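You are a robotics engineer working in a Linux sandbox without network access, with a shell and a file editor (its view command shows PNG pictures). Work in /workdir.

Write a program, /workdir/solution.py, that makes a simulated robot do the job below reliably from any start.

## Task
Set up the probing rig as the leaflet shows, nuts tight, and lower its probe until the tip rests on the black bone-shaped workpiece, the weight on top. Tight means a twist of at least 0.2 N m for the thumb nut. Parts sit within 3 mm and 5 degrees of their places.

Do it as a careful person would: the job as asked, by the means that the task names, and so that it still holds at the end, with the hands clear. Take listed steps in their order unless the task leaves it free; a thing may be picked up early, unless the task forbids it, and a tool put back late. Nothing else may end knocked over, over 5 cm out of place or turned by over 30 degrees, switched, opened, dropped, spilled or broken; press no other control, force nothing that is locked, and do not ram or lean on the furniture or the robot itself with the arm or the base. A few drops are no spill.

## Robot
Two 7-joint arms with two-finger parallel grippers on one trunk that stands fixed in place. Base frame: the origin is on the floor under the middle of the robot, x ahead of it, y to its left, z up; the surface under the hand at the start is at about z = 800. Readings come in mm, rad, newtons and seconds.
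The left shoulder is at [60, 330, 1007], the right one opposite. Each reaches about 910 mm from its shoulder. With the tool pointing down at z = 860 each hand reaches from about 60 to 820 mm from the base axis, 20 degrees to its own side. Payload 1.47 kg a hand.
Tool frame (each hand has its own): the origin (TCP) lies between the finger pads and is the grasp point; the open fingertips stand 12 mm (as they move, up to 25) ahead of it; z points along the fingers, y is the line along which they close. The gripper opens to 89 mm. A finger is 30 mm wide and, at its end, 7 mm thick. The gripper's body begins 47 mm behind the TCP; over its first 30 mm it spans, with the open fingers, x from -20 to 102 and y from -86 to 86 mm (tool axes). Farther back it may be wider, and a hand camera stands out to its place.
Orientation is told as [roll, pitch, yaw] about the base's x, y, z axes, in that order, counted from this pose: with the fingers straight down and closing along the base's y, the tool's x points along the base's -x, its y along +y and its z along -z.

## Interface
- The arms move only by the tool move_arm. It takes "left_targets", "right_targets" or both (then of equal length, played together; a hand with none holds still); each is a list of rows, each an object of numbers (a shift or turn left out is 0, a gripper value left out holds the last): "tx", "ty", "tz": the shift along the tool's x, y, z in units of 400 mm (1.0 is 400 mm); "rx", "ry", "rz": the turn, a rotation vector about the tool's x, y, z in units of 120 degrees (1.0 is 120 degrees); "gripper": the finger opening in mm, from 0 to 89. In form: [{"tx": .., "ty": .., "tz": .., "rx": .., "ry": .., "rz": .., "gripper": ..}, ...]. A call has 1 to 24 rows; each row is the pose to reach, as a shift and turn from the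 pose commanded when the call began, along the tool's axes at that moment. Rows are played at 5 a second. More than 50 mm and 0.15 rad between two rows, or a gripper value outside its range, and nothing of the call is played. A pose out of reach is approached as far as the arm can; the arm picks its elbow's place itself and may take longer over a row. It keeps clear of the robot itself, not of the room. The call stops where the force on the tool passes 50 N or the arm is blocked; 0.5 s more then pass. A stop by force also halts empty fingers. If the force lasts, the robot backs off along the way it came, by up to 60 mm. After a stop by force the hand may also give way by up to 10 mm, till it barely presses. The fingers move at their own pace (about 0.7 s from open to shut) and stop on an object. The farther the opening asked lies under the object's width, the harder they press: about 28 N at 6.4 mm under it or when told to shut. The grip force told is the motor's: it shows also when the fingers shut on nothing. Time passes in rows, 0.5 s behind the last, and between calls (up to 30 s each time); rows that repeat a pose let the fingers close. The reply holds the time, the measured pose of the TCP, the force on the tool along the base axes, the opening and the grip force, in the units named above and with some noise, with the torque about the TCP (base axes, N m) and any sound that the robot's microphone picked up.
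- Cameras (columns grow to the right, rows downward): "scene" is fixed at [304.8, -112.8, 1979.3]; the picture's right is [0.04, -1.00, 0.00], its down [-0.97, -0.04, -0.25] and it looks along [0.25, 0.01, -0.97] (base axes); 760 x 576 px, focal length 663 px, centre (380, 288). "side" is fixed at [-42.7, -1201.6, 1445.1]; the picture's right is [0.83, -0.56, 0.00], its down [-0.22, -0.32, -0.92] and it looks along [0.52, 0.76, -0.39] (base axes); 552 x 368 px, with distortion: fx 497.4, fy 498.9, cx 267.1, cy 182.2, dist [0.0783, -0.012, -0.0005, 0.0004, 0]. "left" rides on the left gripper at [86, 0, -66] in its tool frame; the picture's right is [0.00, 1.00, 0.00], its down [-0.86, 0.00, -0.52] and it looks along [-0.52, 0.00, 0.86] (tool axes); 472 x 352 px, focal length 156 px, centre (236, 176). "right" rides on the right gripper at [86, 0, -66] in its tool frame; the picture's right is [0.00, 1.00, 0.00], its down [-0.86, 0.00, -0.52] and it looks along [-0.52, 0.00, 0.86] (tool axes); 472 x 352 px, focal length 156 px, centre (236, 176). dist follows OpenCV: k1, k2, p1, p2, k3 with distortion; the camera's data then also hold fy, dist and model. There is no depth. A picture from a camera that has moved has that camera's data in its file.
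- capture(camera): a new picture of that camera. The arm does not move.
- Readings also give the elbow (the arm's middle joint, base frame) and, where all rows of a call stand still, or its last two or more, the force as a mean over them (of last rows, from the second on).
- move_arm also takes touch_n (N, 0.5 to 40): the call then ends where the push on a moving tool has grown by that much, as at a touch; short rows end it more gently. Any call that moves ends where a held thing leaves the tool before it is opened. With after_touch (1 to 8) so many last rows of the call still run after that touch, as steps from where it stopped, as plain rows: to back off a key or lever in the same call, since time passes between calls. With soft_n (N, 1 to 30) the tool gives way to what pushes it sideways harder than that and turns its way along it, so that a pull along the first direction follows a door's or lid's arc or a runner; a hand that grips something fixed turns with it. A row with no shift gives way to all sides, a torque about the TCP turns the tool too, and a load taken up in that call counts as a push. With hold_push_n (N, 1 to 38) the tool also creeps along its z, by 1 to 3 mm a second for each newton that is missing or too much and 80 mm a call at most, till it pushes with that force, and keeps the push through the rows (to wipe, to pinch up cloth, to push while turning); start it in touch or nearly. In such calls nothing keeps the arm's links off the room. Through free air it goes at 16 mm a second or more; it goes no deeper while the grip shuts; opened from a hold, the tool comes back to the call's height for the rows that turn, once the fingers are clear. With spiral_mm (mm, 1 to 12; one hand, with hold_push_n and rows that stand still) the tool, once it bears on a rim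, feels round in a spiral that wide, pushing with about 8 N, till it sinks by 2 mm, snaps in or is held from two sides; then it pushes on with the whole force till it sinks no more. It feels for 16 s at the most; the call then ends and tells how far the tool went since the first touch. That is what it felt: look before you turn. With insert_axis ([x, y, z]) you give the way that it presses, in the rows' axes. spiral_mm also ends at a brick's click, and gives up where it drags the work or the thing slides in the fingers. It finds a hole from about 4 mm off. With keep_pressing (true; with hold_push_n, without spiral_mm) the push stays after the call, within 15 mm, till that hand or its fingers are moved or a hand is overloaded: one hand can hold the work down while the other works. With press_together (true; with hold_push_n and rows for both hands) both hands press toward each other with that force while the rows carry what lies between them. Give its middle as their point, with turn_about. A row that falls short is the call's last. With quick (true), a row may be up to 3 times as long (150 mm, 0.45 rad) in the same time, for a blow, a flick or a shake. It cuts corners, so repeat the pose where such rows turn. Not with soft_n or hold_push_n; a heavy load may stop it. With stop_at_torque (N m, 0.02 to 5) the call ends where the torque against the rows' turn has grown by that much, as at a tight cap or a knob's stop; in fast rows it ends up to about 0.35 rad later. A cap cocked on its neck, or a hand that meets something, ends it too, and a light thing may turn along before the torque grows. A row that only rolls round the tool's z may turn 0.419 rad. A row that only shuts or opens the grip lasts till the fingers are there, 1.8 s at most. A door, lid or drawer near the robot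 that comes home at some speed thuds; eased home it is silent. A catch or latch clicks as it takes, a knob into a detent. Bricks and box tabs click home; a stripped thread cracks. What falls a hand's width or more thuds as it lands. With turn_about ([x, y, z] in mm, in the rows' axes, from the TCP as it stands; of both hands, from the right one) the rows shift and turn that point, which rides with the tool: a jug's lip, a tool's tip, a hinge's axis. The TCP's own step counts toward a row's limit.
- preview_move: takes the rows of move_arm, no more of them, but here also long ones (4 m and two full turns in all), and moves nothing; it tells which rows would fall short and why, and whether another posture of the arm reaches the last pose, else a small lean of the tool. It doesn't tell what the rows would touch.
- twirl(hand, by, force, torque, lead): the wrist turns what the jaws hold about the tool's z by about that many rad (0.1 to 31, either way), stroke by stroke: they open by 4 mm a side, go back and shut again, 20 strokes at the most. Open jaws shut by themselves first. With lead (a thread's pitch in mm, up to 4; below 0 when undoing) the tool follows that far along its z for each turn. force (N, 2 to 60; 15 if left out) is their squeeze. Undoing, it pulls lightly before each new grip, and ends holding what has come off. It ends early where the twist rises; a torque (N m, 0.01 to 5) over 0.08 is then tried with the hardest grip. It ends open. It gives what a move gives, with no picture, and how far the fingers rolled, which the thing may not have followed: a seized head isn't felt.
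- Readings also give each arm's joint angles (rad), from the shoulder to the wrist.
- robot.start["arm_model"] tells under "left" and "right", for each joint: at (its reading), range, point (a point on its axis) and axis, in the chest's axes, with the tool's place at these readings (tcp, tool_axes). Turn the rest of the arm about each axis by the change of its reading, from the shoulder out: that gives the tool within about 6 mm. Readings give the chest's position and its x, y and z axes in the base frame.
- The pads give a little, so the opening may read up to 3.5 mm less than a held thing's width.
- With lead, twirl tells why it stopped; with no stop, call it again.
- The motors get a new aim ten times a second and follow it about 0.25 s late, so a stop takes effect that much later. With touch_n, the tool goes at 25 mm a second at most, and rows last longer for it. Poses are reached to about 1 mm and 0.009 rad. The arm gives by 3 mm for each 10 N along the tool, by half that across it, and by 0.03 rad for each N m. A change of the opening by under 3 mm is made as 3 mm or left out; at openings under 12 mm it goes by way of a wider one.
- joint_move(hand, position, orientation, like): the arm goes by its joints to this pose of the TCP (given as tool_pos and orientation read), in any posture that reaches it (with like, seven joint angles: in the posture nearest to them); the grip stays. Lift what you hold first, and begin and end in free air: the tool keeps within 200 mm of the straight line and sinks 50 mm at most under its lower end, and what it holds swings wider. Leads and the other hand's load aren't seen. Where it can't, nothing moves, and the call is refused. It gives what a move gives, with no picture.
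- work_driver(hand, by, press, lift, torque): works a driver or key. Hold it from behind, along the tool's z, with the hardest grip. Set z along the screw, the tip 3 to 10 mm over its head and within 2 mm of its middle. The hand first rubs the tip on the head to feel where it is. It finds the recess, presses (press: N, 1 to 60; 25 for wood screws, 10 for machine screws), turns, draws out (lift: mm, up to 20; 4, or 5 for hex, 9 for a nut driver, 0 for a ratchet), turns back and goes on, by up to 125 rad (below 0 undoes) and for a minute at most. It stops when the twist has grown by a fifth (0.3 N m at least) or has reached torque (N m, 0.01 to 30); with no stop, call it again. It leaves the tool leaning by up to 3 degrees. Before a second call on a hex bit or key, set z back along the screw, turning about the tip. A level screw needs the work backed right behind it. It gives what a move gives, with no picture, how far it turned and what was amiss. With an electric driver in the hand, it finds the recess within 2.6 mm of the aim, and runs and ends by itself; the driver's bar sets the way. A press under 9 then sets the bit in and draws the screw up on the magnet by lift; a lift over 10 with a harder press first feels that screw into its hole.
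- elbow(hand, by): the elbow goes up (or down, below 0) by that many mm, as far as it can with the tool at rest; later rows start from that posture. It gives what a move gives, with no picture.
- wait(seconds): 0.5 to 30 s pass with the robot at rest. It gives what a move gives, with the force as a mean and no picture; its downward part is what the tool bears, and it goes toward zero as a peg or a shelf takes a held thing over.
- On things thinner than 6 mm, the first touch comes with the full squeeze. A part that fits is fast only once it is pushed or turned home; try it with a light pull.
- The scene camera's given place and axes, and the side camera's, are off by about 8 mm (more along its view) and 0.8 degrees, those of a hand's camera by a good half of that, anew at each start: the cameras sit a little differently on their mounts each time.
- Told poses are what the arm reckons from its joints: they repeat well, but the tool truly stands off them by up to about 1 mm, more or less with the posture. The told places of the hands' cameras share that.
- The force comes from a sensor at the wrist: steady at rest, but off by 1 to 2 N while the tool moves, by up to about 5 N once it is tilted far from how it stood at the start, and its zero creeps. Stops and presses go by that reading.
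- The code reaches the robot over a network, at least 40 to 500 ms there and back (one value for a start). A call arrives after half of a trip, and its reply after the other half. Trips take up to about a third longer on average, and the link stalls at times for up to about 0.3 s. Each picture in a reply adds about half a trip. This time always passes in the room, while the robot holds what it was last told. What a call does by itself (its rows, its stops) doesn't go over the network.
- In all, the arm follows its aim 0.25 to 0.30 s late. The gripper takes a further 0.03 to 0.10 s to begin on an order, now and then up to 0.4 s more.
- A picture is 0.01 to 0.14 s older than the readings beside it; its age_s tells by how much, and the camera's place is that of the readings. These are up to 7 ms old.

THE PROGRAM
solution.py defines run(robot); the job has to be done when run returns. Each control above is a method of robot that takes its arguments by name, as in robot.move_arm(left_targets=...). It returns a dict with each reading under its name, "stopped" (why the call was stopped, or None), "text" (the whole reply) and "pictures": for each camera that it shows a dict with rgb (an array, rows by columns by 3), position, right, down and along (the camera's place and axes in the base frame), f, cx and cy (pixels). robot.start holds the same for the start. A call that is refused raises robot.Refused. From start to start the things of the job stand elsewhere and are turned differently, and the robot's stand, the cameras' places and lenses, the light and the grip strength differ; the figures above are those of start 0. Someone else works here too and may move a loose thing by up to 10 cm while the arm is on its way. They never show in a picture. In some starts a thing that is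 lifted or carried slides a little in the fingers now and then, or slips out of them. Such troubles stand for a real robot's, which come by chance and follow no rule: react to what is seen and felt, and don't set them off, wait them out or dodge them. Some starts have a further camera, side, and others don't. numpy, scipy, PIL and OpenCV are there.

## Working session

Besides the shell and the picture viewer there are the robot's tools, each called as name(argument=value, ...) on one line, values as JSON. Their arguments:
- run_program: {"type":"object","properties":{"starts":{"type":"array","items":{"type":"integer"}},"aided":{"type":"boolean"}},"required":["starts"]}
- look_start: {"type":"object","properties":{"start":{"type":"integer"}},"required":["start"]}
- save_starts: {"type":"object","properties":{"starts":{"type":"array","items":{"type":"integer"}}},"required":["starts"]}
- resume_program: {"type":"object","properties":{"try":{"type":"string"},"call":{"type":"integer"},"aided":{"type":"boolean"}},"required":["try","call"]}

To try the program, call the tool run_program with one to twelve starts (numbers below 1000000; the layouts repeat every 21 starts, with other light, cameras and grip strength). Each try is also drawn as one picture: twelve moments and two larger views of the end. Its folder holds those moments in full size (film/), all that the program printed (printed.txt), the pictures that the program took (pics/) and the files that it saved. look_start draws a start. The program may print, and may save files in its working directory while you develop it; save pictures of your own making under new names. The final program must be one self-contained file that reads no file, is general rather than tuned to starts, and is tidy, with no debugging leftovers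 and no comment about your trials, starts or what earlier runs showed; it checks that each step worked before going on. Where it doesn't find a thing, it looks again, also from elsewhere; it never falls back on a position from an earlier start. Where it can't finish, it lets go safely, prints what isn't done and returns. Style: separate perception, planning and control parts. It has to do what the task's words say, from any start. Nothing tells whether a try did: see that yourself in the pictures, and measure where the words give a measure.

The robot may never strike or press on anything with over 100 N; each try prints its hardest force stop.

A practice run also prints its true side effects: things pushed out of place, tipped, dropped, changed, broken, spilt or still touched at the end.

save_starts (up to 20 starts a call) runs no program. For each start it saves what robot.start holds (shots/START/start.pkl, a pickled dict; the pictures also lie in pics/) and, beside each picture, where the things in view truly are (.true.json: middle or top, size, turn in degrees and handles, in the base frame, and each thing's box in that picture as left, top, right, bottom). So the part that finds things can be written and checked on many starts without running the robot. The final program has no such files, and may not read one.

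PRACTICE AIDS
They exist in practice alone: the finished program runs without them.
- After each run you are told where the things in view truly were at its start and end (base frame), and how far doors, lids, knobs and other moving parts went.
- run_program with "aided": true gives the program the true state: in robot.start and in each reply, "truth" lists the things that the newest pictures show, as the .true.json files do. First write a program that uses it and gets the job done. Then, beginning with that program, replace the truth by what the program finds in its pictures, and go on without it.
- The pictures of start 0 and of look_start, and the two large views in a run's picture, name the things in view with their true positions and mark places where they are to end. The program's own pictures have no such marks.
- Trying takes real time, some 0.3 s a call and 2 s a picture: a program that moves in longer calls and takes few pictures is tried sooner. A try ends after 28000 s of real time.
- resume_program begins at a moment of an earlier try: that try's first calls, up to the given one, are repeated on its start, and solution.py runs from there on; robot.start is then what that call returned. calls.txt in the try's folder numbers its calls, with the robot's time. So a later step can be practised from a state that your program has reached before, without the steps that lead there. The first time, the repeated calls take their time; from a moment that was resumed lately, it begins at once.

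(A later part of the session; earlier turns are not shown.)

```bash
cd /workdir && cat src/e_control.py
```

```text
# ======================================================================================================================
# Control
# ======================================================================================================================

ROLL_RANGE, NUT_OPENING = 2.6, 38.0
SIDEWAYS_GIVE = 0.15


class Hand:
    """One arm with its gripper and camera; `load` is the part that it holds, told in the tool's frame."""

    def __init__(self, robot, name):
        self.robot, self.name, self.reply = robot, name, robot.start
        self.arm = Arm(robot.start, name)
        self.aim = self.tool
        self.mount = inverse(self.tool) @ told_camera(robot.start["pictures"][name])
        self.seat = np.eye(4)
        self.load, self.load_width = None, 0.0

    def read(self, quantity):
        return np.array(self.reply[f"{self.name}_{quantity}"], float)

    @property
    def tool(self):
        return pose(self.read("tool_pos"), rotation_from_reading(self.read("orientation")))

    @property
    def joints(self):
        return self.read("joint angles")

    @property
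    def rolled(self):
        """How far the wrist has turned the tool about its z from the middle of its range."""
        return self.arm.roll_sense * self.joints[6]

    @property
    def opening(self):
        return float(self.read("width"))

    @property
    def load_skin(self):
        return self.load.skin[::3] if self.load else ()

    def call(self, control, aim, **arguments):
        """Makes a call, keeping track of the commanded pose and the load; tells why the call stopped early, if it did."""
        self.reply = getattr(self.robot, control)(**arguments)
        stopped = self.reply["stopped"]
        distance, angle = gap(aim, self.tool)
        self.aim = self.tool if stopped or distance > 2.5 or angle > 0.025 else aim
        if self.load and (self.opening < self.load_width - 5.0 or "left the tool" in str(stopped)):
            load, self.load = self.load, None
            self.wait(1.5)
            if self.opening > 3.0:
                self.load, self.load_width = load, self.opening
            raise Setback(f"the {load.shape.name} slipped", apply(self.tool, load.centre))
        return stopped

    def play(self, poses, opening=None, **options):
        rows = []
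        for step in inverse(self.aim) @ np.array(poses):
            values = np.r_[step[:3, 3] / 400.0, turn_vector(step[:3, :3]) / np.radians(120.0)]
            rows.append(dict(zip(("tx", "ty", "tz", "rx", "ry", "rz"), values.tolist())))
            if opening is not None:
                rows[-1]["gripper"] = float(np.clip(opening, 0.0, 89.0))
        return self.call("move_arm", poses[-1], **{f"{self.name}_targets": rows}, **options)

    def wait(self, seconds=0.5):
        self.call("wait", self.aim, seconds=seconds)

    def grip(self, opening):
        self.play([self.aim] * 2, opening)

    def line(self, target, step=25.0, **options):
        """Moves straight to a pose, in rows of about `step` mm."""
        distance, angle = gap(self.aim, target)
        count = int(np.clip(np.ceil(max(distance / step, angle / 0.1)), 1, 24))
        return self.play(between(self.aim, target, np.arange(1, count + 1) / count), **options)

    def feel(self, target, force=4.0, step=2.0):
        """Moves straight to a pose until something resists; tells whether something did."""
        legs = int(gap(self.aim, target)[0] // (24 * step)) + 1
        return any(self.line(leg, step, touch_n=force) for leg in between(self.aim, target, np.arange(1, legs + 1) / legs))

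    def glide(self, target, force=8.0):
        """Moves straight to a pose through what should be free air."""
        if self.feel(target, force, 5.0):
            raise Setback("the hand met something on its way")

    def roll(self, angle, shift=np.zeros(3), step=0.3, **options):
        """Turns about the tool's own axis, with a small shift on the way."""
        count = int(max(abs(angle) / step, np.linalg.norm(shift) / 2.0)) + 1
        shares = np.arange(1, count + 1) / count
        return self.play(shifted(self.aim @ pose(np.zeros(3), about("z", shares * angle)), np.outer(shares, shift)), **options)

    def swing(self, joints, tool=None):
        """Goes by the joints to a posture, in as many legs as the arm takes."""
        tool = self.arm.forward(joints[None])[0][0] if tool is None else tool
        change = np.abs(joints - self.joints).max()
        if change < 2.0:
            try:
                if self.call("joint_move", tool, hand=self.name, position=tool[:3, 3].tolist(),
                             orientation=reading_from_rotation(tool[:3, :3]).tolist(), like=joints.tolist()):
                    raise Setback("the arm was stopped on its way", self.tool[:3, 3])
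                return
            except self.robot.Refused:
                if change < 0.4:
                    raise
        self.swing((self.joints + joints) / 2)
        if np.abs(joints - self.joints).max() > 0.9 * change:
            raise Setback("the arm did not take the posture that it was to")
        self.swing(joints, tool)

    def try_travel(self, terrain, tool, joints):
        """Goes through free air to a pose in the given posture; tells whether there was a way."""
        route = plan_route(self.arm, terrain, self.joints, joints, self.opening, self.load_skin)
        for posture in route or ():
            self.swing(posture, tool if posture is joints else None)
        return route is not None

    def travel(self, terrain, tool, joints):
        if not self.try_travel(terrain, tool, joints):
            raise Setback("there is no clear way for the arm")

    def hover(self, terrain, stance, height):
        """Travels to a place at least so far over a stance."""
        self.travel(terrain, *plan_perch(self.arm, terrain, stance.tool, stance.joints, height, self.opening, self.load_skin))

    def rise(self, terrain, height=0.0):
        """Goes up by at least `height` and until the arm is free to travel, straight for as long as it can."""
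        start = self.aim
        perch = plan_perch(self.arm, terrain, start, self.joints, height, self.opening, self.load_skin)[0]
        ladder = raised(start, np.linspace(0.0, perch[2, 3] - start[2, 3], 9))
        reached = np.sum(np.cumprod(np.isfinite(self.arm.solve(ladder[1:], self.joints)[1])))
        for target in (ladder[reached], perch):
            if gap(self.aim, target)[0] > 3.0:
                self.glide(target, 12.0)

    def park(self, terrain):
        if gap(self.tool, self.arm.rest)[0] > 20.0:
            self.travel(terrain, self.arm.rest, self.arm.solve(self.arm.rest[None])[0][0])

    def look(self):
        self.wait()
        picture = self.robot.capture(camera=self.name)["pictures"][self.name]
        return View(picture, self.tool @ self.mount, self.seat, self.tool, self.opening)

    def look_from(self, terrain, target, vantages):
        """Views of a point from each (turn from straight ahead, distance, lean) that the arm can get to."""
        views = []
        for turned, distance, lean in vantages:
            facing = np.arctan2(*(target - self.arm.shoulder)[1::-1]) + turned
            vantage = plan_view(self.arm, terrain, target, facing, distance, lean, self.opening, self.load_skin)
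            if vantage is not None and self.try_travel(terrain, *vantage):
                views.append(self.look())
        return views

    def lift_to_clear(self, tool, top):
        """How far over this pose the tool has to be for the fingers to pass over the height `top`."""
        return max(0.0, top + 6.0 - apply(tool, hand_skin(round(self.opening))[0])[:, 2].min())

    def take(self, load, width):
        """Shuts the fingers on a part that is this wide between them; tells whether they hold it."""
        self.grip(0.0)
        if width - 5.0 < self.opening < width + 3.0:
            self.load, self.load_width = load, self.opening
        return self.load is not None

    def loosen(self):
        """Opens fingers that are shut on anything but a load."""
        if not self.load and (self.read("grasp_force") > 4.0 or self.opening < 3.0):
            self.grip(self.opening + 2.5 + RELEASE_GAP)

    def let_go(self):
        """Opens the fingers and takes them up past the part that they held."""
        top = apply(self.tool, self.load.skin)[:, 2].max()
        self.load = None
        self.grip(self.opening + 2.5 + RELEASE_GAP)
        self.glide(raised(self.aim, self.lift_to_clear(self.tool, top)))

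    def set_down(self):
        """Lowers the load onto whatever is under it, and lets it go."""
        lowest = apply(self.tool, self.load.skin)[:, 2].min()
        self.feel(raised(self.aim, min(-3.0, TABLE_LEVEL - lowest - 10.0)), 2.5, 1.5)
        self.let_go()

    def slide_home(self, target, stroke):
        """Lowers the load until it bottoms, feeling round for the opening where it lands on a rim."""
        def short():
            return self.tool[2, 3] - target[2, 3]

        for _ in range(3):
            self.feel(raised(self.aim, target[2, 3] - 3.5 - self.aim[2, 3]))
            before = short()
            if before < 2.5:
                return
            self.play([self.aim] * 2, hold_push_n=10.0, spiral_mm=4.0, insert_axis=(target[:3, :3].T @ -UP).tolist())
            self.line(raised(self.aim, 4.0))
            self.aim = self.tool
            self.feel(raised(self.aim, -6.0))
            if before - short() < 1.5:
                break
        if short() > min(stroke - 3.0, 10.0):
            raise Setback(f"the {self.load.shape.name} did not go home")

    def dab_home(self, target, stroke):
        """Lowers the load until it bottoms, trying again a little aside where it lands on a rim that must not be rubbed."""
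        for aside in at_height(np.vstack([[0.0, 0.0], circle(1.3, count=6), circle(2.6, count=10)]), 0.0):
            self.feel(shifted(raised(target, stroke + 4.0), aside))
            self.feel(shifted(raised(target, -3.5), aside), 3.0)
            short = self.tool[2, 3] - target[2, 3]
            if short < 3.5:
                return
            if short < stroke - 10.0:
                break
            self.line(raised(self.aim, 4.0))
        raise Setback(f"the {self.load.shape.name} did not go home")

    def true_up(self, lift):
        """Lets the pads set the round part between them upright, in one direction and then across it."""
        opening, start = self.opening, self.aim
        for angle in (0.0, -np.copysign(np.pi / 2, self.rolled)):
            if angle:
                self.roll(angle, start[:3, 3] - self.aim[:3, 3])
            self.grip(0.0)
            self.feel(raised(self.aim, 3.0 if angle else lift), 8.0)
            self.feel(raised(self.aim, -lift - 5.0), 2.0, 1.0)
            self.grip(opening)

    def screw(self, angle):
        """Turns a gripped nut along its thread; tells whether it came to a stop."""
        return self.roll(angle, -angle / (2 * np.pi) * THREAD_PITCH * UP, stop_at_torque=0.12)

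    def run_down(self, seat, thread):
        """Turns the nut between the open fingers down to its seat, stroke by stroke; `seat` is the tool's place there."""
        sink = ROLL_RANGE / np.pi * THREAD_PITCH
        for _ in range(int(thread / sink) + 3):
            self.roll(-ROLL_RANGE - self.rolled, seat + sink * UP - self.aim[:3, 3], 0.38)
            self.grip(0.0)
            if abs(self.opening - 2 * NUT.radius) > 5.0:
                raise Setback("the fingers did not close on the nut")
            stopped = self.screw(2 * ROLL_RANGE)
            self.grip(NUT_OPENING)
            if stopped:
                return

    def wring(self, top):
        """Presses the shut fingertips on a nut's top and turns, which gives more twist than their grip on its rim does.

        `top` is the tool's place when they touch the seated nut. Gives the twist that the nut bore."""
        self.roll(-self.rolled, step=0.38)
        self.glide(pose(top + 10.0 * UP, self.aim[:3, :3]))
        self.wait()
        idle_force, idle_torque = self.read("contact_force"), self.read("wrist_torque")
        if not self.feel(raised(self.aim, -14.0)) or self.tool[2, 3] - top[2] > 3.0:
            raise Setback("the nut is not on its seat")
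        self.play([self.aim] * 10, hold_push_n=38.0)
        twist = 0.0
        for _ in range(5):
            pushed = (self.read("contact_force") - idle_force) * [1.0, 1.0, 0.0]
            self.roll(0.12, SIDEWAYS_GIVE * pushed, 0.07, hold_push_n=38.0)
            twist = max(twist, (idle_torque - self.read("wrist_torque")) @ self.tool[:3, 2])
        for _ in range(5):
            if self.tool[2, 3] < top[2] + 8.0:
                self.line(raised(self.aim, 15.0), 5.0)
        return twist
```

```bash
cd /workdir && cat src/f_job.py; cat dev/epi.py
```

```text
# ======================================================================================================================
# The job
# ======================================================================================================================

# Vantages are (turn from straight ahead, distance, lean); sights and areas are told for the bench's left side.
BASE_VANTAGES = [(0.0, 260.0, 0.3), (-2.2, 190.0, 0.0), (-1.2, 190.0, 0.5), (0.0, 190.0, 0.0), (1.2, 190.0, 0.5),
                 (2.2, 190.0, 0.0)]
WIDE_VANTAGES = [(-2.0, 190.0, 0.1), (-0.8, 190.0, 0.4), (0.0, 220.0, 0.0), (0.8, 190.0, 0.4), (2.0, 190.0, 0.1)]
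CLOSE_VANTAGES = [(-1.3, 135.0, 0.25), (0.0, 135.0, 0.1), (1.3, 135.0, 0.25)]
SIDE_VANTAGES = [(-1.1, 150.0, 0.6), (0.0, 150.0, 0.6), (1.1, 150.0, 0.6)]
TRAY_SIGHTS = [(-110, 190), (-10, 190), (85, 190), (85, 330), (-10, 330), (-110, 330), (-110, 470), (-10, 470), (85, 470)]
OUTER_SIGHTS = [(40, 560), (-130, 580), (-270, 500), (-270, 340), (-270, 180), (-270, 30), (-130, 30), (10, 30), (140, 60)]
TRAY_AREA, WHOLE_AREA = ((-200.0, 150.0), (60.0, 600.0)), ((-370.0, 200.0), (-40.0, 660.0))
MOST_SETBACKS, MOST_ACTIONS, MOST_DRAGS = 9, 45, 3

# How far the probe's head may stand aside: at first, after it was set upright once or twice, and with the weight on.
SWAY_LIMITS = (2.5, 4.0, 4.7)


class Job:
    """Carries out the leaflet's steps, one hand at a time."""

    def __init__(self, robot):
        self.robot = robot
        self.troubles = (Setback, robot.Refused)
        self.hands = [Hand(robot, "left"), Hand(robot, "right")]
        self.hand = self.hands[0]
        self.world = self.planner = self.move = self.stance = self.base_home = None
        self.tightened, self.drags, self.truings = [], 0, 0

    def take_turn(self, hand):
        """Gets the other hand out of the way."""
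        for other in self.hands:
            if other is not hand:
                other.park(self.world.terrain())
        self.hand = hand
        return hand

    # Looking

    def take_bearings(self):
        """Finds the bench, the base, the true seats of the hands' cameras, the trays and the parts."""
        for overview in self.overviews():
            try:
                self.world = World(overview)
                for side, hand in enumerate(self.hands):
                    self.survey_side(side, self.find_base(self.take_turn(hand)))
            except self.troubles as trouble:
                print(f"Looking again: {trouble}")
                continue
            self.world.unexplored = []
            self.planner, self.base_home = Planner(self.world, [hand.arm for hand in self.hands]), self.world.base[:3, 3]
            return
        raise Setback("the bench and the base were not made out")

    def overviews(self):
        """Views of the whole bench: from the scene camera, then from each hand held high."""
        unknown = Terrain(TABLE_LEVEL + 170.0, [])
        for looker in (None, *self.hands, None):
            for hand in self.hands:
                hand.park(unknown)
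            if looker:
                looker.look_from(unknown, np.array([560.0, 0.0, TABLE_LEVEL]), [(0.0, 430.0, 0.3)])
            camera = looker.name if looker else "scene"
            picture = self.robot.capture(camera=camera)["pictures"][camera]
            yield View(picture, told_camera(picture))

    def find_base(self, hand):
        """Looks at the base from all round, which also shows how the hand's camera sits."""
        world = self.world
        hand.seat = np.eye(4)
        views = hand.look_from(world.terrain(), world.base[:3, 3], BASE_VANTAGES)
        if len(views) < 3:
            raise Setback("the base is out of reach")
        first = find_print(views[0], world.base, 35.0, np.radians([-3.0, 0.0, 3.0, 177.0, 180.0, 183.0]))
        guess = pose([*first.pose[:2, 3], world.base[2, 3]], about("z", heading(first.pose)))
        fits = [first] + [find_print(view, guess, 25.0, np.zeros(1)) for view in views[1:]]
        sightings = [(view, found) for view, found in zip(views, fits) if found.support > 0.3]
        if len(sightings) < 3:
            raise Setback("the base's pattern was not made out")
        world.base, hand.seat = calibrate(sightings, guess)
        for view in views:
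            view.correct(hand.seat)
        return views

    def look_over(self, side, sights):
        hand, terrain, views = self.take_turn(self.hands[side]), self.world.terrain(), []
        for k, (x, y) in enumerate(sights):
            target = apply(self.world.bench, [x, (1 - 2 * side) * y, 10.0])
            views += hand.look_from(terrain, target, [(1.0 if k % 2 else -1.0, 180.0, 0.1)])
        return views

    def survey_side(self, side, views):
        """Finds one tray and the parts that belong on it, looking further afield for any that are not near it."""
        world = self.world
        views = views + self.look_over(side, TRAY_SIGHTS)
        world.trays[side] = find_plate(TRAY, views, world.bench @ pose([*TRAY_PLACES[side], 0.0]), 70.0, 0.15).pose
        if side == 0:
            world.bench = find_plate(BOARD, views, world.bench, 45.0, 0.05).pose
        else:
            world.missed.append(world.probe_in_tube())
        for sights, area in (([], TRAY_AREA), (OUTER_SIGHTS, WHOLE_AREA)):
            if any(world.lacking(shape) for shape in TRAY_PARTS[side]):
                views += self.look_over(side, sights)
                for shape in TRAY_PARTS[side]:
                    world.search(shape, views, world.table_points(side, area))
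        world.clear_missed(STEPS[0], views)

    def look_round(self, spot, vantages):
        """Views of a spot by the nearer hand, and by the other if those are too few."""
        views = []
        for hand in sorted(self.hands, key=lambda hand: apart(hand.arm.shoulder, spot) - 60.0 * (hand is self.hand)):
            if len(views) < 3:
                views += self.take_turn(hand).look_from(self.world.terrain(), spot, vantages)
        if not views:
            raise Setback("a place cannot be looked at")
        return views

    def examine(self, step, part):
        """Finds a doubtful part anew in close views."""
        part.examined = True
        views = self.look_round(part.centre, CLOSE_VANTAGES)
        self.world.miss(part)
        self.world.review(step, views, part.centre, 35.0)

    def sweep(self, step):
        """Searches the whole table for a step's part, at last also taking faint signs and parts that lie on others."""
        world = self.world
        with world.unsure_of(apply(world.bench, at_height(TABLE_OUTLINE, 0.0))[:, :2], step):
            self.hand.rise(world.terrain())
            sides = [self.look_over(side, TRAY_SIGHTS + OUTER_SIGHTS) for side in range(2)]
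        for (least, on_top), (side, views) in itertools.product(
                [(World.SURE, False), (World.LIKELY, False), (World.LIKELY, True), (0.26, False)], enumerate(sides)):
            if not world.at_hand(step.shape):
                world.search(step.shape, views, world.table_points(side, WHOLE_AREA), least, on_top)
        world.clear_missed(step, sides[0] + sides[1])
        if not world.at_hand(step.shape):
            raise Setback(f"the {step.shape.name} was not found", world.goal(step)[:3, 3])

    # Handling

    def draw_base_near(self, step):
        """Drags the base a little way by a stud whose nut could not be turned where it stands; tells whether it did."""
        world = self.world
        if self.drags >= MOST_DRAGS or not any(mate in STUDS for mate in step.mates):
            return False
        if (way := self.planner.drawing_near(LONGEST_DRAG - apart(world.base[:3, 3], self.base_home))) is None:
            return False
        self.drags += 1
        number, stance, pull = way
        hand = self.take_turn(self.hands[number])
        hand.grip(WIDE_OPEN)
        over = hand.lift_to_clear(stance.tool, world.base[2, 3] + STUD_HEIGHT)
        hand.hover(world.terrain(), stance, over)
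        hand.glide(raised(stance.tool, over))
        hand.glide(stance.tool)
        hand.feel(shifted(stance.tool, pull), 35.0)
        hand.line(shifted(hand.tool, -8.0 * unit(pull)))
        world.base = shifted(world.base, (hand.tool[:3, 3] - stance.tool[:3, 3]) * [1.0, 1.0, 0.0])
        hand.glide(raised(hand.aim, over))
        self.recover(step, world.base[:3, 3])
        return True

    def pick(self, hand, part, move):
        """Takes a part if two looks on the way down show that it is where it was; tells whether it did."""
        world, self.move, self.stance, planned = self.world, move, move.pick, part.centre
        relative = inverse(part.pose) @ move.pick.tool
        hand.grip(move.width + PICK_GAP)
        over = hand.lift_to_clear(move.pick.tool, part.skin[:, 2].max())
        hand.hover(world.terrain(), move.pick, over + 35.0)
        views = []
        for _ in range(2):
            views.append(hand.look())
            neighbours = [other for other in world.loose if not other.examined and other is not part]
            for missing in world.gone(neighbours, views) if world.follow_part(part, views) else [part]:
                world.miss(missing)
                raise Setback(f"the {missing.shape.name} is not where it was", missing.centre)
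            if apart(part.centre, planned) > 6.0:
                hand.rise(world.terrain())
                return False
            hand.glide(raised(part.pose @ relative, over))
        tool = part.pose @ relative
        if hand.feel(tool):
            hand.line(raised(hand.aim, 0.7))
        short = inverse(hand.tool) @ tool
        if short[2, 3] > 5.0 or not hand.take(Part(part.shape, shifted(move.hold, short[:3, 3] * [1.0, 0.0, 1.0])), move.width):
            world.miss(part)
            if hand.opening < 3.0:
                world.decoys.append(part)
            raise Setback(f"the fingers did not get hold of the {part.shape.name}", part.centre)
        world.loose.remove(part)
        hand.rise(world.terrain(), max(20.0, move.source.depth + 8.0))
        return True

    def carry(self, hand, move):
        """Brings the load over its target and checks how it sits in the fingers; gives the views taken on the way down."""
        self.stance = move.place
        hand.hover(self.world.terrain(), move.place, move.target.depth + 45.0)
        views = [hand.look()]
        hand.glide(raised(move.place.tool, move.target.depth + 20.0))
        views.append(hand.look())
        hand.load.pose = self.world.follow_load(hand.load, views, move.pick.tool[2, :3])
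        return views

    def put_down(self, hand, move):
        world, shape = self.world, hand.load.shape
        self.carry(hand, move)
        tool = move.placing(move.target.frame, hand.load.pose)
        hand.glide(raised(tool, move.target.depth + 12.0))
        hand.feel(raised(tool, -4.0), 2.5, 1.5)
        world.loose.append(Part(shape, settled(shape, hand.tool @ hand.load.pose, world.ground()), examined=True))
        hand.let_go()
        hand.rise(world.terrain(), 20.0)

    def mount(self, hand, move, step):
        """Sets the load in its place, and looks whether it stays there."""
        world = self.world
        views = self.carry(hand, move)
        if not world.follow_base(views, hand.load):
            raise Setback("the base is not where it was", world.base[:3, 3])
        world.follow_mates(step, views, hand.load)
        tool = move.placing(world.goal(step), hand.load.pose)
        hand.glide(raised(tool, step.stroke + 12.0))
        (hand.dab_home if step.sways else hand.slide_home)(raised(tool, step.thread), step.stroke - step.thread)
        if step.thread and move.source.grasps.axial[move.grasp]:
            hand.screw(max(0.0, ROLL_RANGE - hand.rolled))
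        placed = Part(step.shape, raised(world.goal(step), step.thread))
        world.missed.append(placed)
        hand.let_go()
        views = [hand.look()]
        hand.rise(world.terrain(), 35.0)
        views.append(hand.look())
        if step.sways:
            views += self.look_round(placed.centre, SIDE_VANTAGES)
        world.follow_base(views)
        found = world.find_on_place(step, views)
        if found.support < World.PRESENT or not world.in_place(step, found.pose):
            raise Setback(f"the {step.shape.name} is not seen in its place", world.goal(step)[:3, 3])
        world.missed.remove(placed)
        world.mounted[step] = inverse(world.base) @ found.pose
        world.follow_swaying(views)

    def true_up(self, step):
        """Sets a part that leans in its guide upright, after taking off what lies on it."""
        world = self.world
        for later in [other for other in world.mounted if step in other.mates]:
            world.loose.append(Part(later.shape, world.base @ world.mounted.pop(later), examined=True))
        if in_the_way := world.in_the_way(step):
            self.shift(in_the_way[0], self.planner.clearing(in_the_way[0]))
            return
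        self.truings += 1
        move = self.planner.from_above(step)
        hand, self.stance = self.take_turn(self.hands[move.arm]), move.place
        hand.grip(WIDE_OPEN)
        over = hand.lift_to_clear(move.place.tool, world.goal(step)[2, 3] + step.shape.height)
        hand.hover(world.terrain(), move.place, over)
        world.follow_base([hand.look()])
        tool = move.placing(world.goal(step), move.hold)
        hand.glide(raised(tool, over))
        hand.glide(tool)
        hand.true_up(3.0 + 14.0 * (tilt(world.mounted[step]) > 0.12))
        hand.glide(raised(hand.aim, over))
        hand.rise(world.terrain())
        views = self.look_round(apply(world.goal(step), step.shape.anchor), SIDE_VANTAGES)
        world.follow_base(views)
        world.follow_swaying(views)

    def tighten(self, step):
        """Screws a nut down to its seat and makes it tight."""
        world = self.world
        move = self.planner.from_above(step)
        hand, self.stance = self.take_turn(self.hands[move.arm]), move.place
        hand.grip(NUT_OPENING)
        hand.hover(world.terrain(), move.place, 45.0)
        if not world.follow_base([hand.look()]):
            raise Setback("the base is not where it was", world.base[:3, 3])
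        tool = move.placing(world.goal(step), move.hold)
        hand.glide(raised(tool, 25.0))
        hand.glide(tool)
        hand.run_down(tool[:3, 3], step.thread)
        hand.glide(raised(hand.aim, 30.0))
        hand.grip(0.0)
        top = apply(world.goal(step), NUT.height * UP) - finger_reach(0.0) * tool[:3, 2]
        twist = 0.0
        for _ in range(3):
            if twist < 1.3 * TIGHT:
                twist = max(twist, hand.wring(top))
        if twist < 1.1 * TIGHT:
            raise Setback(f"the nut bore only {twist:.2f} N m")
        world.mounted[step] = pose(step.place)
        self.tightened.append(step)
        hand.rise(world.terrain(), 20.0)

    # Getting on

    def finished(self, step):
        if not self.world or step not in self.world.mounted:
            return False
        if step.shape is PROBE:
            laden = any(step in other.mates for other in self.world.mounted)
            return self.world.sway(step) < SWAY_LIMITS[-1 if laden else min(self.truings, 2)]
        return not step.thread or step in self.tightened

    def due(self):
        return next((step for step in STEPS if not self.finished(step)), None)

    def shift(self, part, move, step=None):
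        """Takes a part to a rest or, if a step is given, to that step's place."""
        hand = self.take_turn(self.hands[move.arm])
        if self.pick(hand, part, move):
            self.mount(hand, move, step) if step else self.put_down(hand, move)

    def advance(self, step):
        """Does the next thing that the step needs."""
        world, self.stance = self.world, None
        if step in world.mounted:
            self.tighten(step) if step.thread else self.true_up(step)
        elif world.doubtful():
            self.examine(step, min(world.doubtful(), key=lambda part: apart(part.centre, self.hand.tool[:3, 3])))
        elif not world.at_hand(step.shape):
            self.sweep(step)
        elif not self.draw_base_near(step):
            part, move, direct = self.planner.next_move(step)
            self.shift(part, move, step if direct else None)

    def unload(self):
        """Sets aside what the hand holds or, if that fails, sets it down where it is."""
        hand = self.hand
        try:
            hand.loosen()
            if hand.load:
                depth = -self.world.terrain().headroom(apply(hand.tool, hand.load.skin), 9.0)
                hand.rise(self.world.terrain(), depth + 10.0)
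                self.put_down(hand, self.planner.cut_short(self.move))
        except self.troubles:
            if hand.load:
                hand.set_down()

    def recover(self, step, spot):
        """Frees the hand, and finds anew what lies round the spot where something went wrong."""
        world = self.world
        spot = np.r_[spot[:2], world.ground().height(spot) + 15.0]
        self.unload()
        with world.unsure_of(circle(140.0, spot[:2]), step):
            self.hand.rise(world.terrain())
            views = self.look_round(spot, WIDE_VANTAGES)
        world.review(step, views, spot, 150.0)

    def do(self, step):
        """Works at a step for as long as it is due, starting afresh after each setback."""
        setbacks, spot = 0, None
        for _ in range(MOST_ACTIONS):
            try:
                if spot is not None:
                    self.recover(step, spot)
                    spot = None
                if step is not self.due():
                    return
                self.advance(step)
            except self.troubles as trouble:
                setbacks += 1
                if setbacks > MOST_SETBACKS:
                    raise
                print(f"Trying again: {trouble}")
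                if self.stance:
                    self.planner.shunned.append(self.stance.tool)
                if spot is None:
                    spot = getattr(trouble, "spot", None)
                    spot = self.hand.tool[:3, 3] if spot is None else spot
        raise Setback(f"the {step.shape.name} did not get to its place")

    def retire(self):
        """Lets go of anything that is still held, and takes the hands clear."""
        try:
            self.unload()
            self.hand.rise(self.world.terrain())
            for hand in sorted(self.hands, key=lambda hand: hand is not self.hand):
                hand.park(self.world.terrain())
        except self.troubles as trouble:
            print(f"The hands may not be clear: {trouble}")


def run(robot):
    job = Job(robot)
    try:
        job.take_bearings()
        for _ in range(len(STEPS) + 8):
            if step := job.due():
                job.do(step)
    except job.troubles as trouble:
        print(f"Giving up: {trouble}")
    if job.world:
        job.retire()
    left = [f"tightening of a {step.shape.name}" if job.world and step in job.world.mounted else step.shape.name
            for step in STEPS if not job.finished(step)]
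    print("Not done: " + ", ".join(left) if left else "The rig is set up.")
import pickle,time,traceback,os,sys,json
np.set_printoptions(precision=2,suppress=True,linewidth=220)
_real_run = run
_SH={s.name:s for s in (DOWEL,ROUND,BALL,COLUMN,NUT,BUSH,PROBE,WEIGHT,BONE,BOW,BRIDGE)}
_NM={'locating dowel':DOWEL,'bone-shaped workpiece':BONE,'bowed workpiece':BOW,'round workpiece':ROUND,'datum ball':BALL,'bridge column':COLUMN,'probe bridge':BRIDGE,'guide bush':BUSH,'plunger probe':PROBE,'probe weight':WEIGHT}
_ALL=list(STUDS)+STEPS
def run(robot):
    logf=open('log.txt','w'); D=dict(n=0,t=0,truth=None,pic=0,cpu=time.process_time(),depth=0); os.makedirs('dbg',exist_ok=True)
    def log(*a): print(f"[{D['n']} {D['t']:.0f}s c{time.process_time()-D['cpu']:.0f}]",*a,file=logf,flush=True)
    G=globals(); G['_log']=log
    cfg=json.load(open('/workdir/cfg.json')) if os.path.exists('/workdir/cfg.json') else {}
    state=None
    if robot.start['t']>1 and cfg.get('resume'):
        state=pickle.load(open(cfg['resume'],'rb')); D['n']=state['n']
    start=dict(state['start']) if state else robot.start
    if state: start.update({k:v for k,v in robot.start.items() if k not in('pictures','arm_model')})
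    class Rec:
        Refused=robot.Refused
        def __getattr__(s,name):
            def f(**k):
                D['n']+=1
                try: r=getattr(robot,name)(**k)
                except robot.Refused as e: log('NOTE REFUSED',name,str(e)[:20]); raise
                if name=='capture':
                    D['pic']+=1; D['truth']=r.get('truth'); D['rgb']=r['pictures'][k['camera']]
                else: D['t']=r['t']
                return r
            return f
    Rec.start=start
    _call=Hand.call
    def call(self,control,aim,**k):
        try: st=_call(self,control,aim,**k)
        except Setback: log(self.name[0],control[:5],'slip at',self.tool[:3,3].round(1),f'w{self.opening:.1f}'); raise
        T=self.tool; r=self.reply
        o={a:(np.round(b,2) if a!='hand' else b) for a,b in k.items() if 'targets' not in a and a not in('position','orientation','like','hand','seconds')}
        rows=k.get(self.name+'_targets')
        log(self.name[0],control[:5],len(rows) if rows else '',*[f'{a}={b}' for a,b in o.items()],'at',T[:3,3].round(1),'err',(T[:3,3]-aim[:3,3]).round(1),(turn_vector(T[:3,:3]@aim[:3,:3].T)*1000).round(0),'F',self.read('contact_force').round(1),f'w{self.opening:.1f}',f"Tz{self.read('wrist_torque')[2]:.2f} j{self.joints[6]:.1f}" if 'stop_at_torque' in k or 'hold_push_n' in k else '',('STOP '+str(st).split('hand):')[-1].split(';')[0].replace('the force on the tool changed by as much as was asked','touch')) if st else '',('\n      '+' | '.join(l for l in r['text'].split('\n') if not l.startswith(('t:','left_','right_','chest')))[:900]+f" torque {self.read('wrist_torque')}") if control=='twirl' or 'spiral_mm' in k or 'sound' in r['text'] or 'heard' in r['text'] else '')
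        return st
    Hand.call=call
    _look=Hand.look
    def look(self):
        v=_look(self); v.n=D['n']; v.rgb=D['rgb']['rgb']; v.truth=D['truth']
        pickle.dump(dict(picture=D['rgb'],told=v.told,seat=self.seat,tool=v.tool,opening=v.opening,truth=D['truth'],load=self.load and (self.load.shape.name,self.load.pose),world=snap_world(D['job'].world)),open(f"dbg/v{D['n']:04d}.pkl",'wb'))
        return v
    Hand.look=look
    def terr(shape,P):
        if not D['truth']: return ''
        if shape in(BASE_PRINT,):
            T=[t for t in D['truth'] if 'base' in t['name']]
            return f"TRUTH {(P[:2,3]-T[0]['centre'][:2]).round(1)} yaw {np.degrees(heading(P)):.2f}/{T[0]['yaw']}" if T else ''
        T=[t for t in D['truth'] if _NM.get(t['name']) is shape]
        if not T: return ''
        c=apply(P,[0,0,shape.height/2]) if shape.round else apply(P,shape.anchor)
        t=min(T,key=lambda t:np.linalg.norm(c-t['centre'])); return f"TRUTH {(c-t['centre']).round(1)} tilt {np.degrees(tilt(P)):.1f}/{t['tilt']}"
    _fit=fit
    def fit_(shape,frame,views,*a,**k):
        f=_fit(shape,frame,views,*a,**k); who=sys._getframe(1).f_code.co_name
        if who=='refit_resting': who=sys._getframe(2).f_code.co_name
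        if who not in('refine','judged','find_plate','follow_tray') and (who!='gone' or f.support<.3 and f.seen>60):
            log('  fit',who,shape.name[:6],f'sup {f.support:.2f} seen {f.seen:.0f}','moved',(apply(f.pose,shape.anchor)-apply(frame,shape.anchor)).round(1),(turn_vector(f.pose[:3,:3]@frame[:3,:3].T)*1000).round(0),terr(shape,f.pose))
        return f
    G['fit']=fit_
    def snap_world(w):
        return w and dict(base=w.base,bench=w.bench,trays=list(w.trays),loose=[(p.shape.name,p.pose,p.support,p.examined) for p in w.loose],decoys=[(p.shape.name,p.pose) for p in w.decoys],missed=[(p.shape.name,p.pose) for p in w.missed],mounted={_ALL.index(s):P for s,P in w.mounted.items()},unexplored=w.unexplored)
    def found(w): return ' '.join(f'{p.shape.name[:4]} {p.centre.round(0)} t{np.degrees(tilt(p.pose)):.0f} {p.support:.2f};' for p in w.loose).replace('. ',' ').replace('.]',']')
    _do=Job.do
    def do(self,step):
        if self.finished(step): return
        i=STEPS.index(step); log('=== STEP',i,step.shape.name)
        pickle.dump(dict(n=D['n'],start={k:v for k,v in start.items() if k!='truth'},world=snap_world(self.world),hands=[(h.seat,h.mount,h.aim) for h in self.hands],hand=self.hands.index(self.hand),tightened=[_ALL.index(s) for s in self.tightened]),open(f'dbg/step{i:02d}'+('b' if os.path.exists(f'dbg/step{i:02d}.pkl') else '')+'.pkl','wb'))
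        if i>cfg.get('last',99): raise SystemExit
        return _do(self,step)
    Job.do=do
    _plan=Planner.next_move
    def plan(self,step):
        r=_plan(self,step); part,m,direct=r[:3]; L=lambda T:np.degrees(np.arccos(-T[2,2]))*np.sign(T[2,0]+1e-3)
        log('PLAN',part.shape.name,part.centre.round(0),f'tilt {np.degrees(tilt(part.pose)):.0f} sup {part.support:.2f}','LR'[m.arm],f'cost {m.cost:.1f} grasp {m.source.grasps.costs[m.grasp]:.2f} lean {L(m.pick.tool):.0f}>{L(m.place.tool):.0f}','direct' if direct else ('via' if part.shape is step.shape else 'asi'),m.target.frame[:3,3].round(0),round(np.degrees(tilt(m.target.frame))))
        return r
    Planner.next_move=plan
    _rev=World.review
    def rev(self,step,views,spot,reach):
        before=list(self.loose); _rev(self,step,views,spot,reach)
        log('REVIEW',spot.round(0),reach,len(views),'views; new:',*[f'{p.shape.name[:4]} {p.centre.round(0)} t{np.degrees(tilt(p.pose)):.0f} {p.support:.2f} {terr(p.shape,p.pose)};' for p in self.loose if p not in before],'lacking',[s.name[:4] for s in PART_SHAPES if self.lacking(s)])
    World.review=rev
    _fl=World.follow_load
    def fl(self,load,views,up):
        P=_fl(self,load,views,up); T=views[-1].tool
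        if P is not load.pose: log('NOTE slid',(apply(T@P,load.shape.anchor)-apply(T@load.pose,load.shape.anchor)).round(1),round(gap(P,load.pose)[1]*1000))
        log('  load',terr(load.shape,T@P)); return P
    World.follow_load=fl
    _wr=Hand.wring
    def wr(self,top):
        t=_wr(self,top); log(f'NOTE twist {t:.2f}'); return t
    Hand.wring=wr
    _fs=World.follow_swaying
    def fs(self,views):
        _fs(self,views)
        if STEPS[15] in self.mounted:
            P=self.mounted[STEPS[15]]; T=[t for t in D['truth'] or [] if t['name']=='plunger probe']
            log(f"NOTE sway {self.sway(STEPS[15]):.1f} tilt {np.degrees(tilt(P)):.1f}/{T and T[0]['tilt']}")
    World.follow_swaying=fs
    _dn=Planner.drawing_near
    def dn(self,a):
        r=_dn(self,a)
        if r or a<45: log('NOTE drag',f'{a:.0f}',r and r[2].round(0),[round(min(apart(h.shoulder,self.world.goal(s)[:3,3]) for h in self.arms)) for s in STUDS])
        return r
    Planner.drawing_near=dn
    _sw=Job.sweep
    def sw(self,step):
        log('NOTE sweep'); _sw(self,step); log('FOUND',found(self.world))
    Job.sweep=sw
    _tb=Job.take_bearings
    def tb(self):
        D['job']=self
        if not state:
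            _tb(self); log('FOUND',found(self.world),'lacking',[s.name[:4] for s in PART_SHAPES if self.world.lacking(s)]); return
        s=state['world']; w=self.world=World.__new__(World); w.base,w.bench,w.trays,w.unexplored=s['base'],s['bench'],s['trays'],s['unexplored']
        w.loose=[Part(_SH[n],*r) for n,*r in s['loose']]; w.decoys=[Part(_SH[n],P) for n,P in s['decoys']]; w.missed=[Part(_SH[n],P) for n,P in s.get('missed',[])]; self.base_home=w.base[:3,3]; w.mounted={_ALL[i]:P for i,P in s['mounted'].items()}
        for h,(seat,mount,aim) in zip(self.hands,state['hands']): h.seat,h.mount,h.aim=seat,mount,aim
        self.planner=Planner(w,[h.arm for h in self.hands]); self.hand=self.hands[state['hand']]; self.tightened=[_ALL[i] for i in state['tightened']]
    Job.take_bearings=tb
    _si=Setback.__init__
    def si(self,*a): log('SETBACK',a[0]); _si(self,*a)
    Setback.__init__=si
    import builtins
    G['print']=lambda *a,**k: builtins.print(*a,**k) if k or not str(a[0]).startswith('Trying') else None
    try: _real_run(Rec())
    except SystemExit: pass
    except Exception: traceback.print_exc(); traceback.print_exc(file=logf)
    log('END')
```

```bash
cd /workdir && cat dev/exp.py; cat lg.py; cat dev/ed.py; cat dev/r5.py; cat dev/dv.py; ls dev; ls runs | tail -20; tail -30 runs/022_start10/printed.txt; tail -30 runs/023_start7/printed.txt
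```

```text
import pickle
np.set_printoptions(precision=1,suppress=True,linewidth=220)
def run(robot):
    drag=robot.start['left_tool_pos'][0]>650
    st=pickle.load(open('/workdir/runs/021_start7/dbg/step09.pkl' if drag else '/workdir/runs/021_start10/dbg/step15.pkl','rb')); start=dict(st['start']); start.update({k:v for k,v in robot.start.items() if k not in('pictures','arm_model')})
    class Rec:
        Refused=robot.Refused
        def __getattr__(s,n): return getattr(robot,n)
    Rec.start=start
    h=Hand(Rec(),'left' if drag else 'right')
    def tr(names):
        T={t['name']:t for t in h.reply.get('truth') or []}
        return ' '.join(f"{n.split()[-1]} {T[n]['centre']} t{T[n].get('tilt')} y{T[n].get('yaw') if drag else ''}" for n in names if n in T).replace('.0','')
    if drag:
        robot.capture(camera='left'); d=unit(np.array([-50.,24,0]))
        for k in range(9):
            r=h.play([shifted(h.aim,d*2),shifted(h.aim,d*4),shifted(h.aim,d*6)]); h.aim=shifted(h.tool,0) if r else h.aim
            print(h.tool[:3,3],h.read('contact_force'),np.array(h.read('wrist_torque'))*10,str(r)[:40],tr(['probing base']))
        return
    robot.capture(camera='right')
    def rep(tag): print(tag,h.tool[:3,3],'w%.1f'%h.opening,h.read('contact_force'),tr(['guide bush','plunger probe']))
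    h.wait(); rep('start'); C=pose([578.3,-63,968.],h.aim[:3,:3]); h.line(C)
    for ang in (0,np.pi/2,-np.pi/2):
        if ang: h.roll(ang)
        h.grip(0); rep('shut'); h.line(raised(h.aim,8),2); rep('up'); h.feel(raised(h.aim,-12),1.,1.); rep('down'); h.grip(45); rep('open'); h.wait(5); rep('wait'); h.grip(70); h.line(pose(C[:3,3],h.aim[:3,:3]))
import sys,glob,re
def err(l):
    m=re.search(r'TRUTH \[([^\]]*)\]',l)
    return max(abs(float(x)) for x in m.group(1).split()) if m else 0
for d in sorted(glob.glob(f'runs/{sys.argv[1]}*')):
    print('#####',d); L=open(d+'/log.txt').read().split('\n'); mode=sys.argv[2] if len(sys.argv)>2 else 's'
    if mode in('s','S'):
        out=''
        for l in L:
            n=l[1:].split(' ')[0]
            if '=== STEP' in l: out+='\n'+l.split('STEP')[1][:9]+f'@{n}'
            elif 'PLAN' in l: out+=' '+re.sub(r'.*tilt (\d+) sup \S+ (\w) cost (\S+) grasp \S+ lean (\S+) (.{3}).*',r'[t\1 \2\3 \4 \5]',l).replace(' 0>0 dir','').replace(' dir','').replace('t0 ','')
            elif 'SETBACK' in l: out+=f' !{n} '+l.split('SETBACK')[1][:70]
            elif 'spiral' in l: out+=f' spiral@{n}'
            elif 'NOTE' in l: out+=f' {n}:'+l.split('NOTE')[1][:90]
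            elif 'Error' in l: out+=' '+l[:100]
            elif ' END' in l: out+='\n'+l
            elif mode=='S' and ' fit ' in l and err(l)>2.5: out+=f" {l.split()[4][:9]}@{n}e{err(l):.0f}"
        print(out[1:])
    else:
        a,b=int(sys.argv[2]),int(sys.argv[3]); on=False
        for l in L:
            if l.startswith('['): on=a<=int(l[1:].split(' ')[0])<=b
            if on and ' wait ' not in l and not('joint' in l and 'STOP' not in l and len(sys.argv)<5): print(re.sub(r' +',' ',re.sub(r'^\[(\d+) \S+ \S+\]',r'\1',l)).replace('[ ','[').replace(' ]',']').replace('touch_n=','t').replace('move_','m').replace('. ',' ').replace('.]',']')[:260])
def sub(f,a,b,n=1):
    s=open('/workdir/src/'+f).read(); assert s.count(a)>=1,(f,a); assert n!=1 or s.count(a)==1,(f,a,s.count(a)); open('/workdir/src/'+f,'w').write(s.replace(a,b))
def cut(f,a,b,new):
    s=open('/workdir/src/'+f).read(); assert s.count(a)==1,(f,a,s.count(a)); i=s.index(a); j=s.index(b,i+1) if b else len(s); open('/workdir/src/'+f,'w').write(s[:i]+new+s[j:])
A,B,C,D,E,F='a_geometry.py','b_shapes.py','c_perception.py','d_planning.py','e_control.py','f_job.py'
from dv import *
def probe_truth(v):
    b=[t for t in v.truth if 'base' in t['name']]
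    if not b: return ''
    B=pose(b[0]['centre'],about('z',np.radians(b[0]['yaw']))); T={t['name']:t for t in v.truth}
    return ' '.join(f"{n.split()[-1]} {(apply(inverse(B),T[n]['centre'])-[0,40,0]).round(1)} t{T[n].get('tilt')};" for n in ('probe bridge','guide bush','plunger probe','probe weight') if n in T)
if __name__=='__main__':
    run=sys.argv[1]; ims=[]
    for n in map(int,sys.argv[2:]):
        v=lv(run,n); print(v.n,probe_truth(v)); ims.append(zoom(v,[],apply(v.world.base,[0,40,105.]),85,500))
    sheet(ims,min(len(ims),3),'a.png')
from rig import *
import rig,pickle,glob,sys,time,os
from data import draw,zoom,NAMES,SH
from vw import sheet
np.set_printoptions(precision=2,suppress=True,linewidth=200)
ALL=list(STUDS)+STEPS
if os.path.exists('/workdir/pics/a.png'): os.remove('/workdir/pics/a.png')
def mkworld(s):
    w=World.__new__(World); w.base,w.bench,w.trays,w.unexplored=s['base'],s['bench'],s['trays'],s['unexplored']; w.decoys=[Part(SH[n],P) for n,P in s.get('decoys',[])]; w.missed=[Part(SH[n],P) for n,P in s.get('missed',[])]
    w.loose=[Part(SH[n],*r) for n,*r in s['loose']]; w.mounted={ALL[i]:P for i,P in s['mounted'].items()}; return w
def rd(run): return sorted(glob.glob(f'/workdir/runs/{run}*'))[0]
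def lv(run,n):
    n=min(ns(run),key=lambda k:abs(k-n))
    d=pickle.load(open(f'{rd(run)}/dbg/v{n:04d}.pkl','rb')); v=View(d['picture'],d['told'],d['seat'],d['tool'],d['opening']); v.rgb=d['picture']['rgb']; v.truth=d['truth']; v.n=n
    v.load=d['load'] and Part(SH[d['load'][0]],d['load'][1]); v.world=mkworld(d['world']); return v
def ns(run): return [int(f[-8:-4]) for f in sorted(glob.glob(f'{rd(run)}/dbg/v*.pkl'))]
def items(v): return [(p.shape,p.pose) for p in v.world.things()]+([(v.load.shape,v.tool@v.load.pose,(0,0,255))] if v.load else [])
if __name__=='__main__':
    run=sys.argv[1]; mode=sys.argv[2]; ims=[]
    for n in map(int,sys.argv[3:]):
        v=lv(run,n)
        if mode[0]=='h': ims.append(zoom(v,items(v) if mode=='h' else [],apply(v.tool,[0,0,25.]),55,400))
        else: ims.append(draw(v,items(v) if mode=='f' else [],1.5))
    sheet(ims,min(len(ims),3 if mode[0]=='h' else 2),'a.png')
__pycache__
ba.py
bench.py
bot.py
data.py
dv.py
ed.py
epi.py
epi_rec.py
exp.py
exp_head.py
exp_head2.py
kin.py
l1.py
l2.py
m1.py
o1.txt
o2.txt
p1.py
r1.py
r2.py
r3.py
r4.py
r5.py
rig.py
t1.py
t1b.py
t2.py
t3.py
t4.py
t5.py
t6.py
t7.py
t8.py
top.py
vw.py
019_start1
019_start2
019_start3
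019_start4
019_start5
020_start0
020_start1
020_start2
020_start3
020_start4
020_start7
021_start10
021_start13
021_start5
021_start6
021_start7
021_start8
021_start9
022_start10
023_start7
start [578.5 -61.7 968.1] w88.0 [-0.8  0.9  0.2] bush [578, -63, 904] t2 y probe [578, -64, 917] t2 y
shut [577.7 -63.1 967.8] w41.2 [-0.8  0.8  0. ] bush [579, -63, 903] t0 y probe [578, -63, 917] t2 y
up [577.8 -63.  975.3] w41.2 [-0.6  1.  -1.9] bush [579, -63, 903] t0 y probe [578, -63, 925] t2 y
down [578.1 -62.9 967.7] w41.2 [-0.9  1.   0. ] bush [579, -63, 903] t0 y probe [579, -63, 917] t2 y
open [578.1 -62.9 967.7] w44.4 [-0.9  1.1 -0.2] bush [578, -63, 904] t3 y probe [577, -64, 917] t3 y
wait [578.1 -62.9 967.7] w44.4 [-0.6  1.   0.1] bush [578, -63, 904] t3 y probe [577, -64, 917] t3 y
shut [578.4 -63.3 968.5] w41.2 [-1.   1.1 -0.1] bush [578, -63, 903] t0 y probe [578, -62, 917] t0 y
up [578.  -63.3 976.1] w41.2 [-1.   1.2 -1.6] bush [578, -62, 903] t0 y probe [577, -63, 925] t0 y
down [578.2 -63.5 968.6] w41.2 [-0.6  0.8 -1.7] bush [578, -62, 903] t0 y probe [578, -63, 918] t0 y
open [578.5 -63.3 968.8] w44.4 [-0.9  0.7  0.1] bush [579, -63, 904] t0 y probe [579, -63, 917] t1 y
wait [578.4 -63.4 968.7] w44.4 [-0.7  0.7  0.1] bush [579, -63, 904] t0 y probe [579, -63, 917] t1 y
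shut [578.5 -62.5 967.9] w41.2 [-1.1  1.2  0.1] bush [578, -62, 903] t0 y probe [579, -62, 917] t1 y
up [578.7 -62.7 976.1] w41.2 [-0.9  0.9 -1.8] bush [579, -63, 903] t0 y probe [579, -63, 926] t1 y
down [578.9 -62.9 968. ] w41.2 [-0.8  1.1 -0.3] bush [579, -63, 904] t0 y probe [579, -62, 917] t1 y
open [578.9 -62.8 968. ] w44.4 [-0.7  0.7 -0.1] bush [579, -63, 903] t0 y probe [579, -62, 917] t1 y
wait [578.9 -62.8 968. ] w44.4 [-0.7  0.8 -0.1] bush [579, -63, 903] t0 y probe [579, -62, 917] t1 y
[690.1  27.7 888.1] [-0.5  0.7  0.2] [-1.  -0.7  0. ] None base [624, 58, 858] t0 y177
[687.3  28.9 887.6] [12.2 -5.8 -2. ] [1.8 4.1 0. ] None base [624, 58, 858] t0 y177
[685.7  29.6 888.2] [ 27.5 -12.6  -4.9] [3.7 9.1 0.1] None base [623, 58, 858] t0 y177
[680.1  31.9 888.3] [ 26.7 -12.4  -4.6] [3.9 8.5 0.1] None base [618, 61, 858] t0 y177
[675.5  34.3 889. ] [ 28.1 -13.3  -4.2] [4.  8.  0.4] None base [613, 64, 858] t0 y177
[670.1  36.5 889.4] [ 28.  -13.2  -4.2] [ 3.3  8.9 -0.3] None base [608, 66, 858] t0 y177
[664.6  39.3 889.7] [ 27.8 -13.2  -4.4] [ 3.7  8.8 -0.3] None base [603, 69, 858] t0 y177
[659.4  41.5 890. ] [ 26.6 -12.5  -4. ] [ 3.3  7.7 -0.2] None base [597, 72, 858] t0 y177
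[654.9  44.1 890.1] [ 28.2 -13.2  -3.4] [ 3.8  8.  -0.2] None base [593, 74, 858] t0 y177
```

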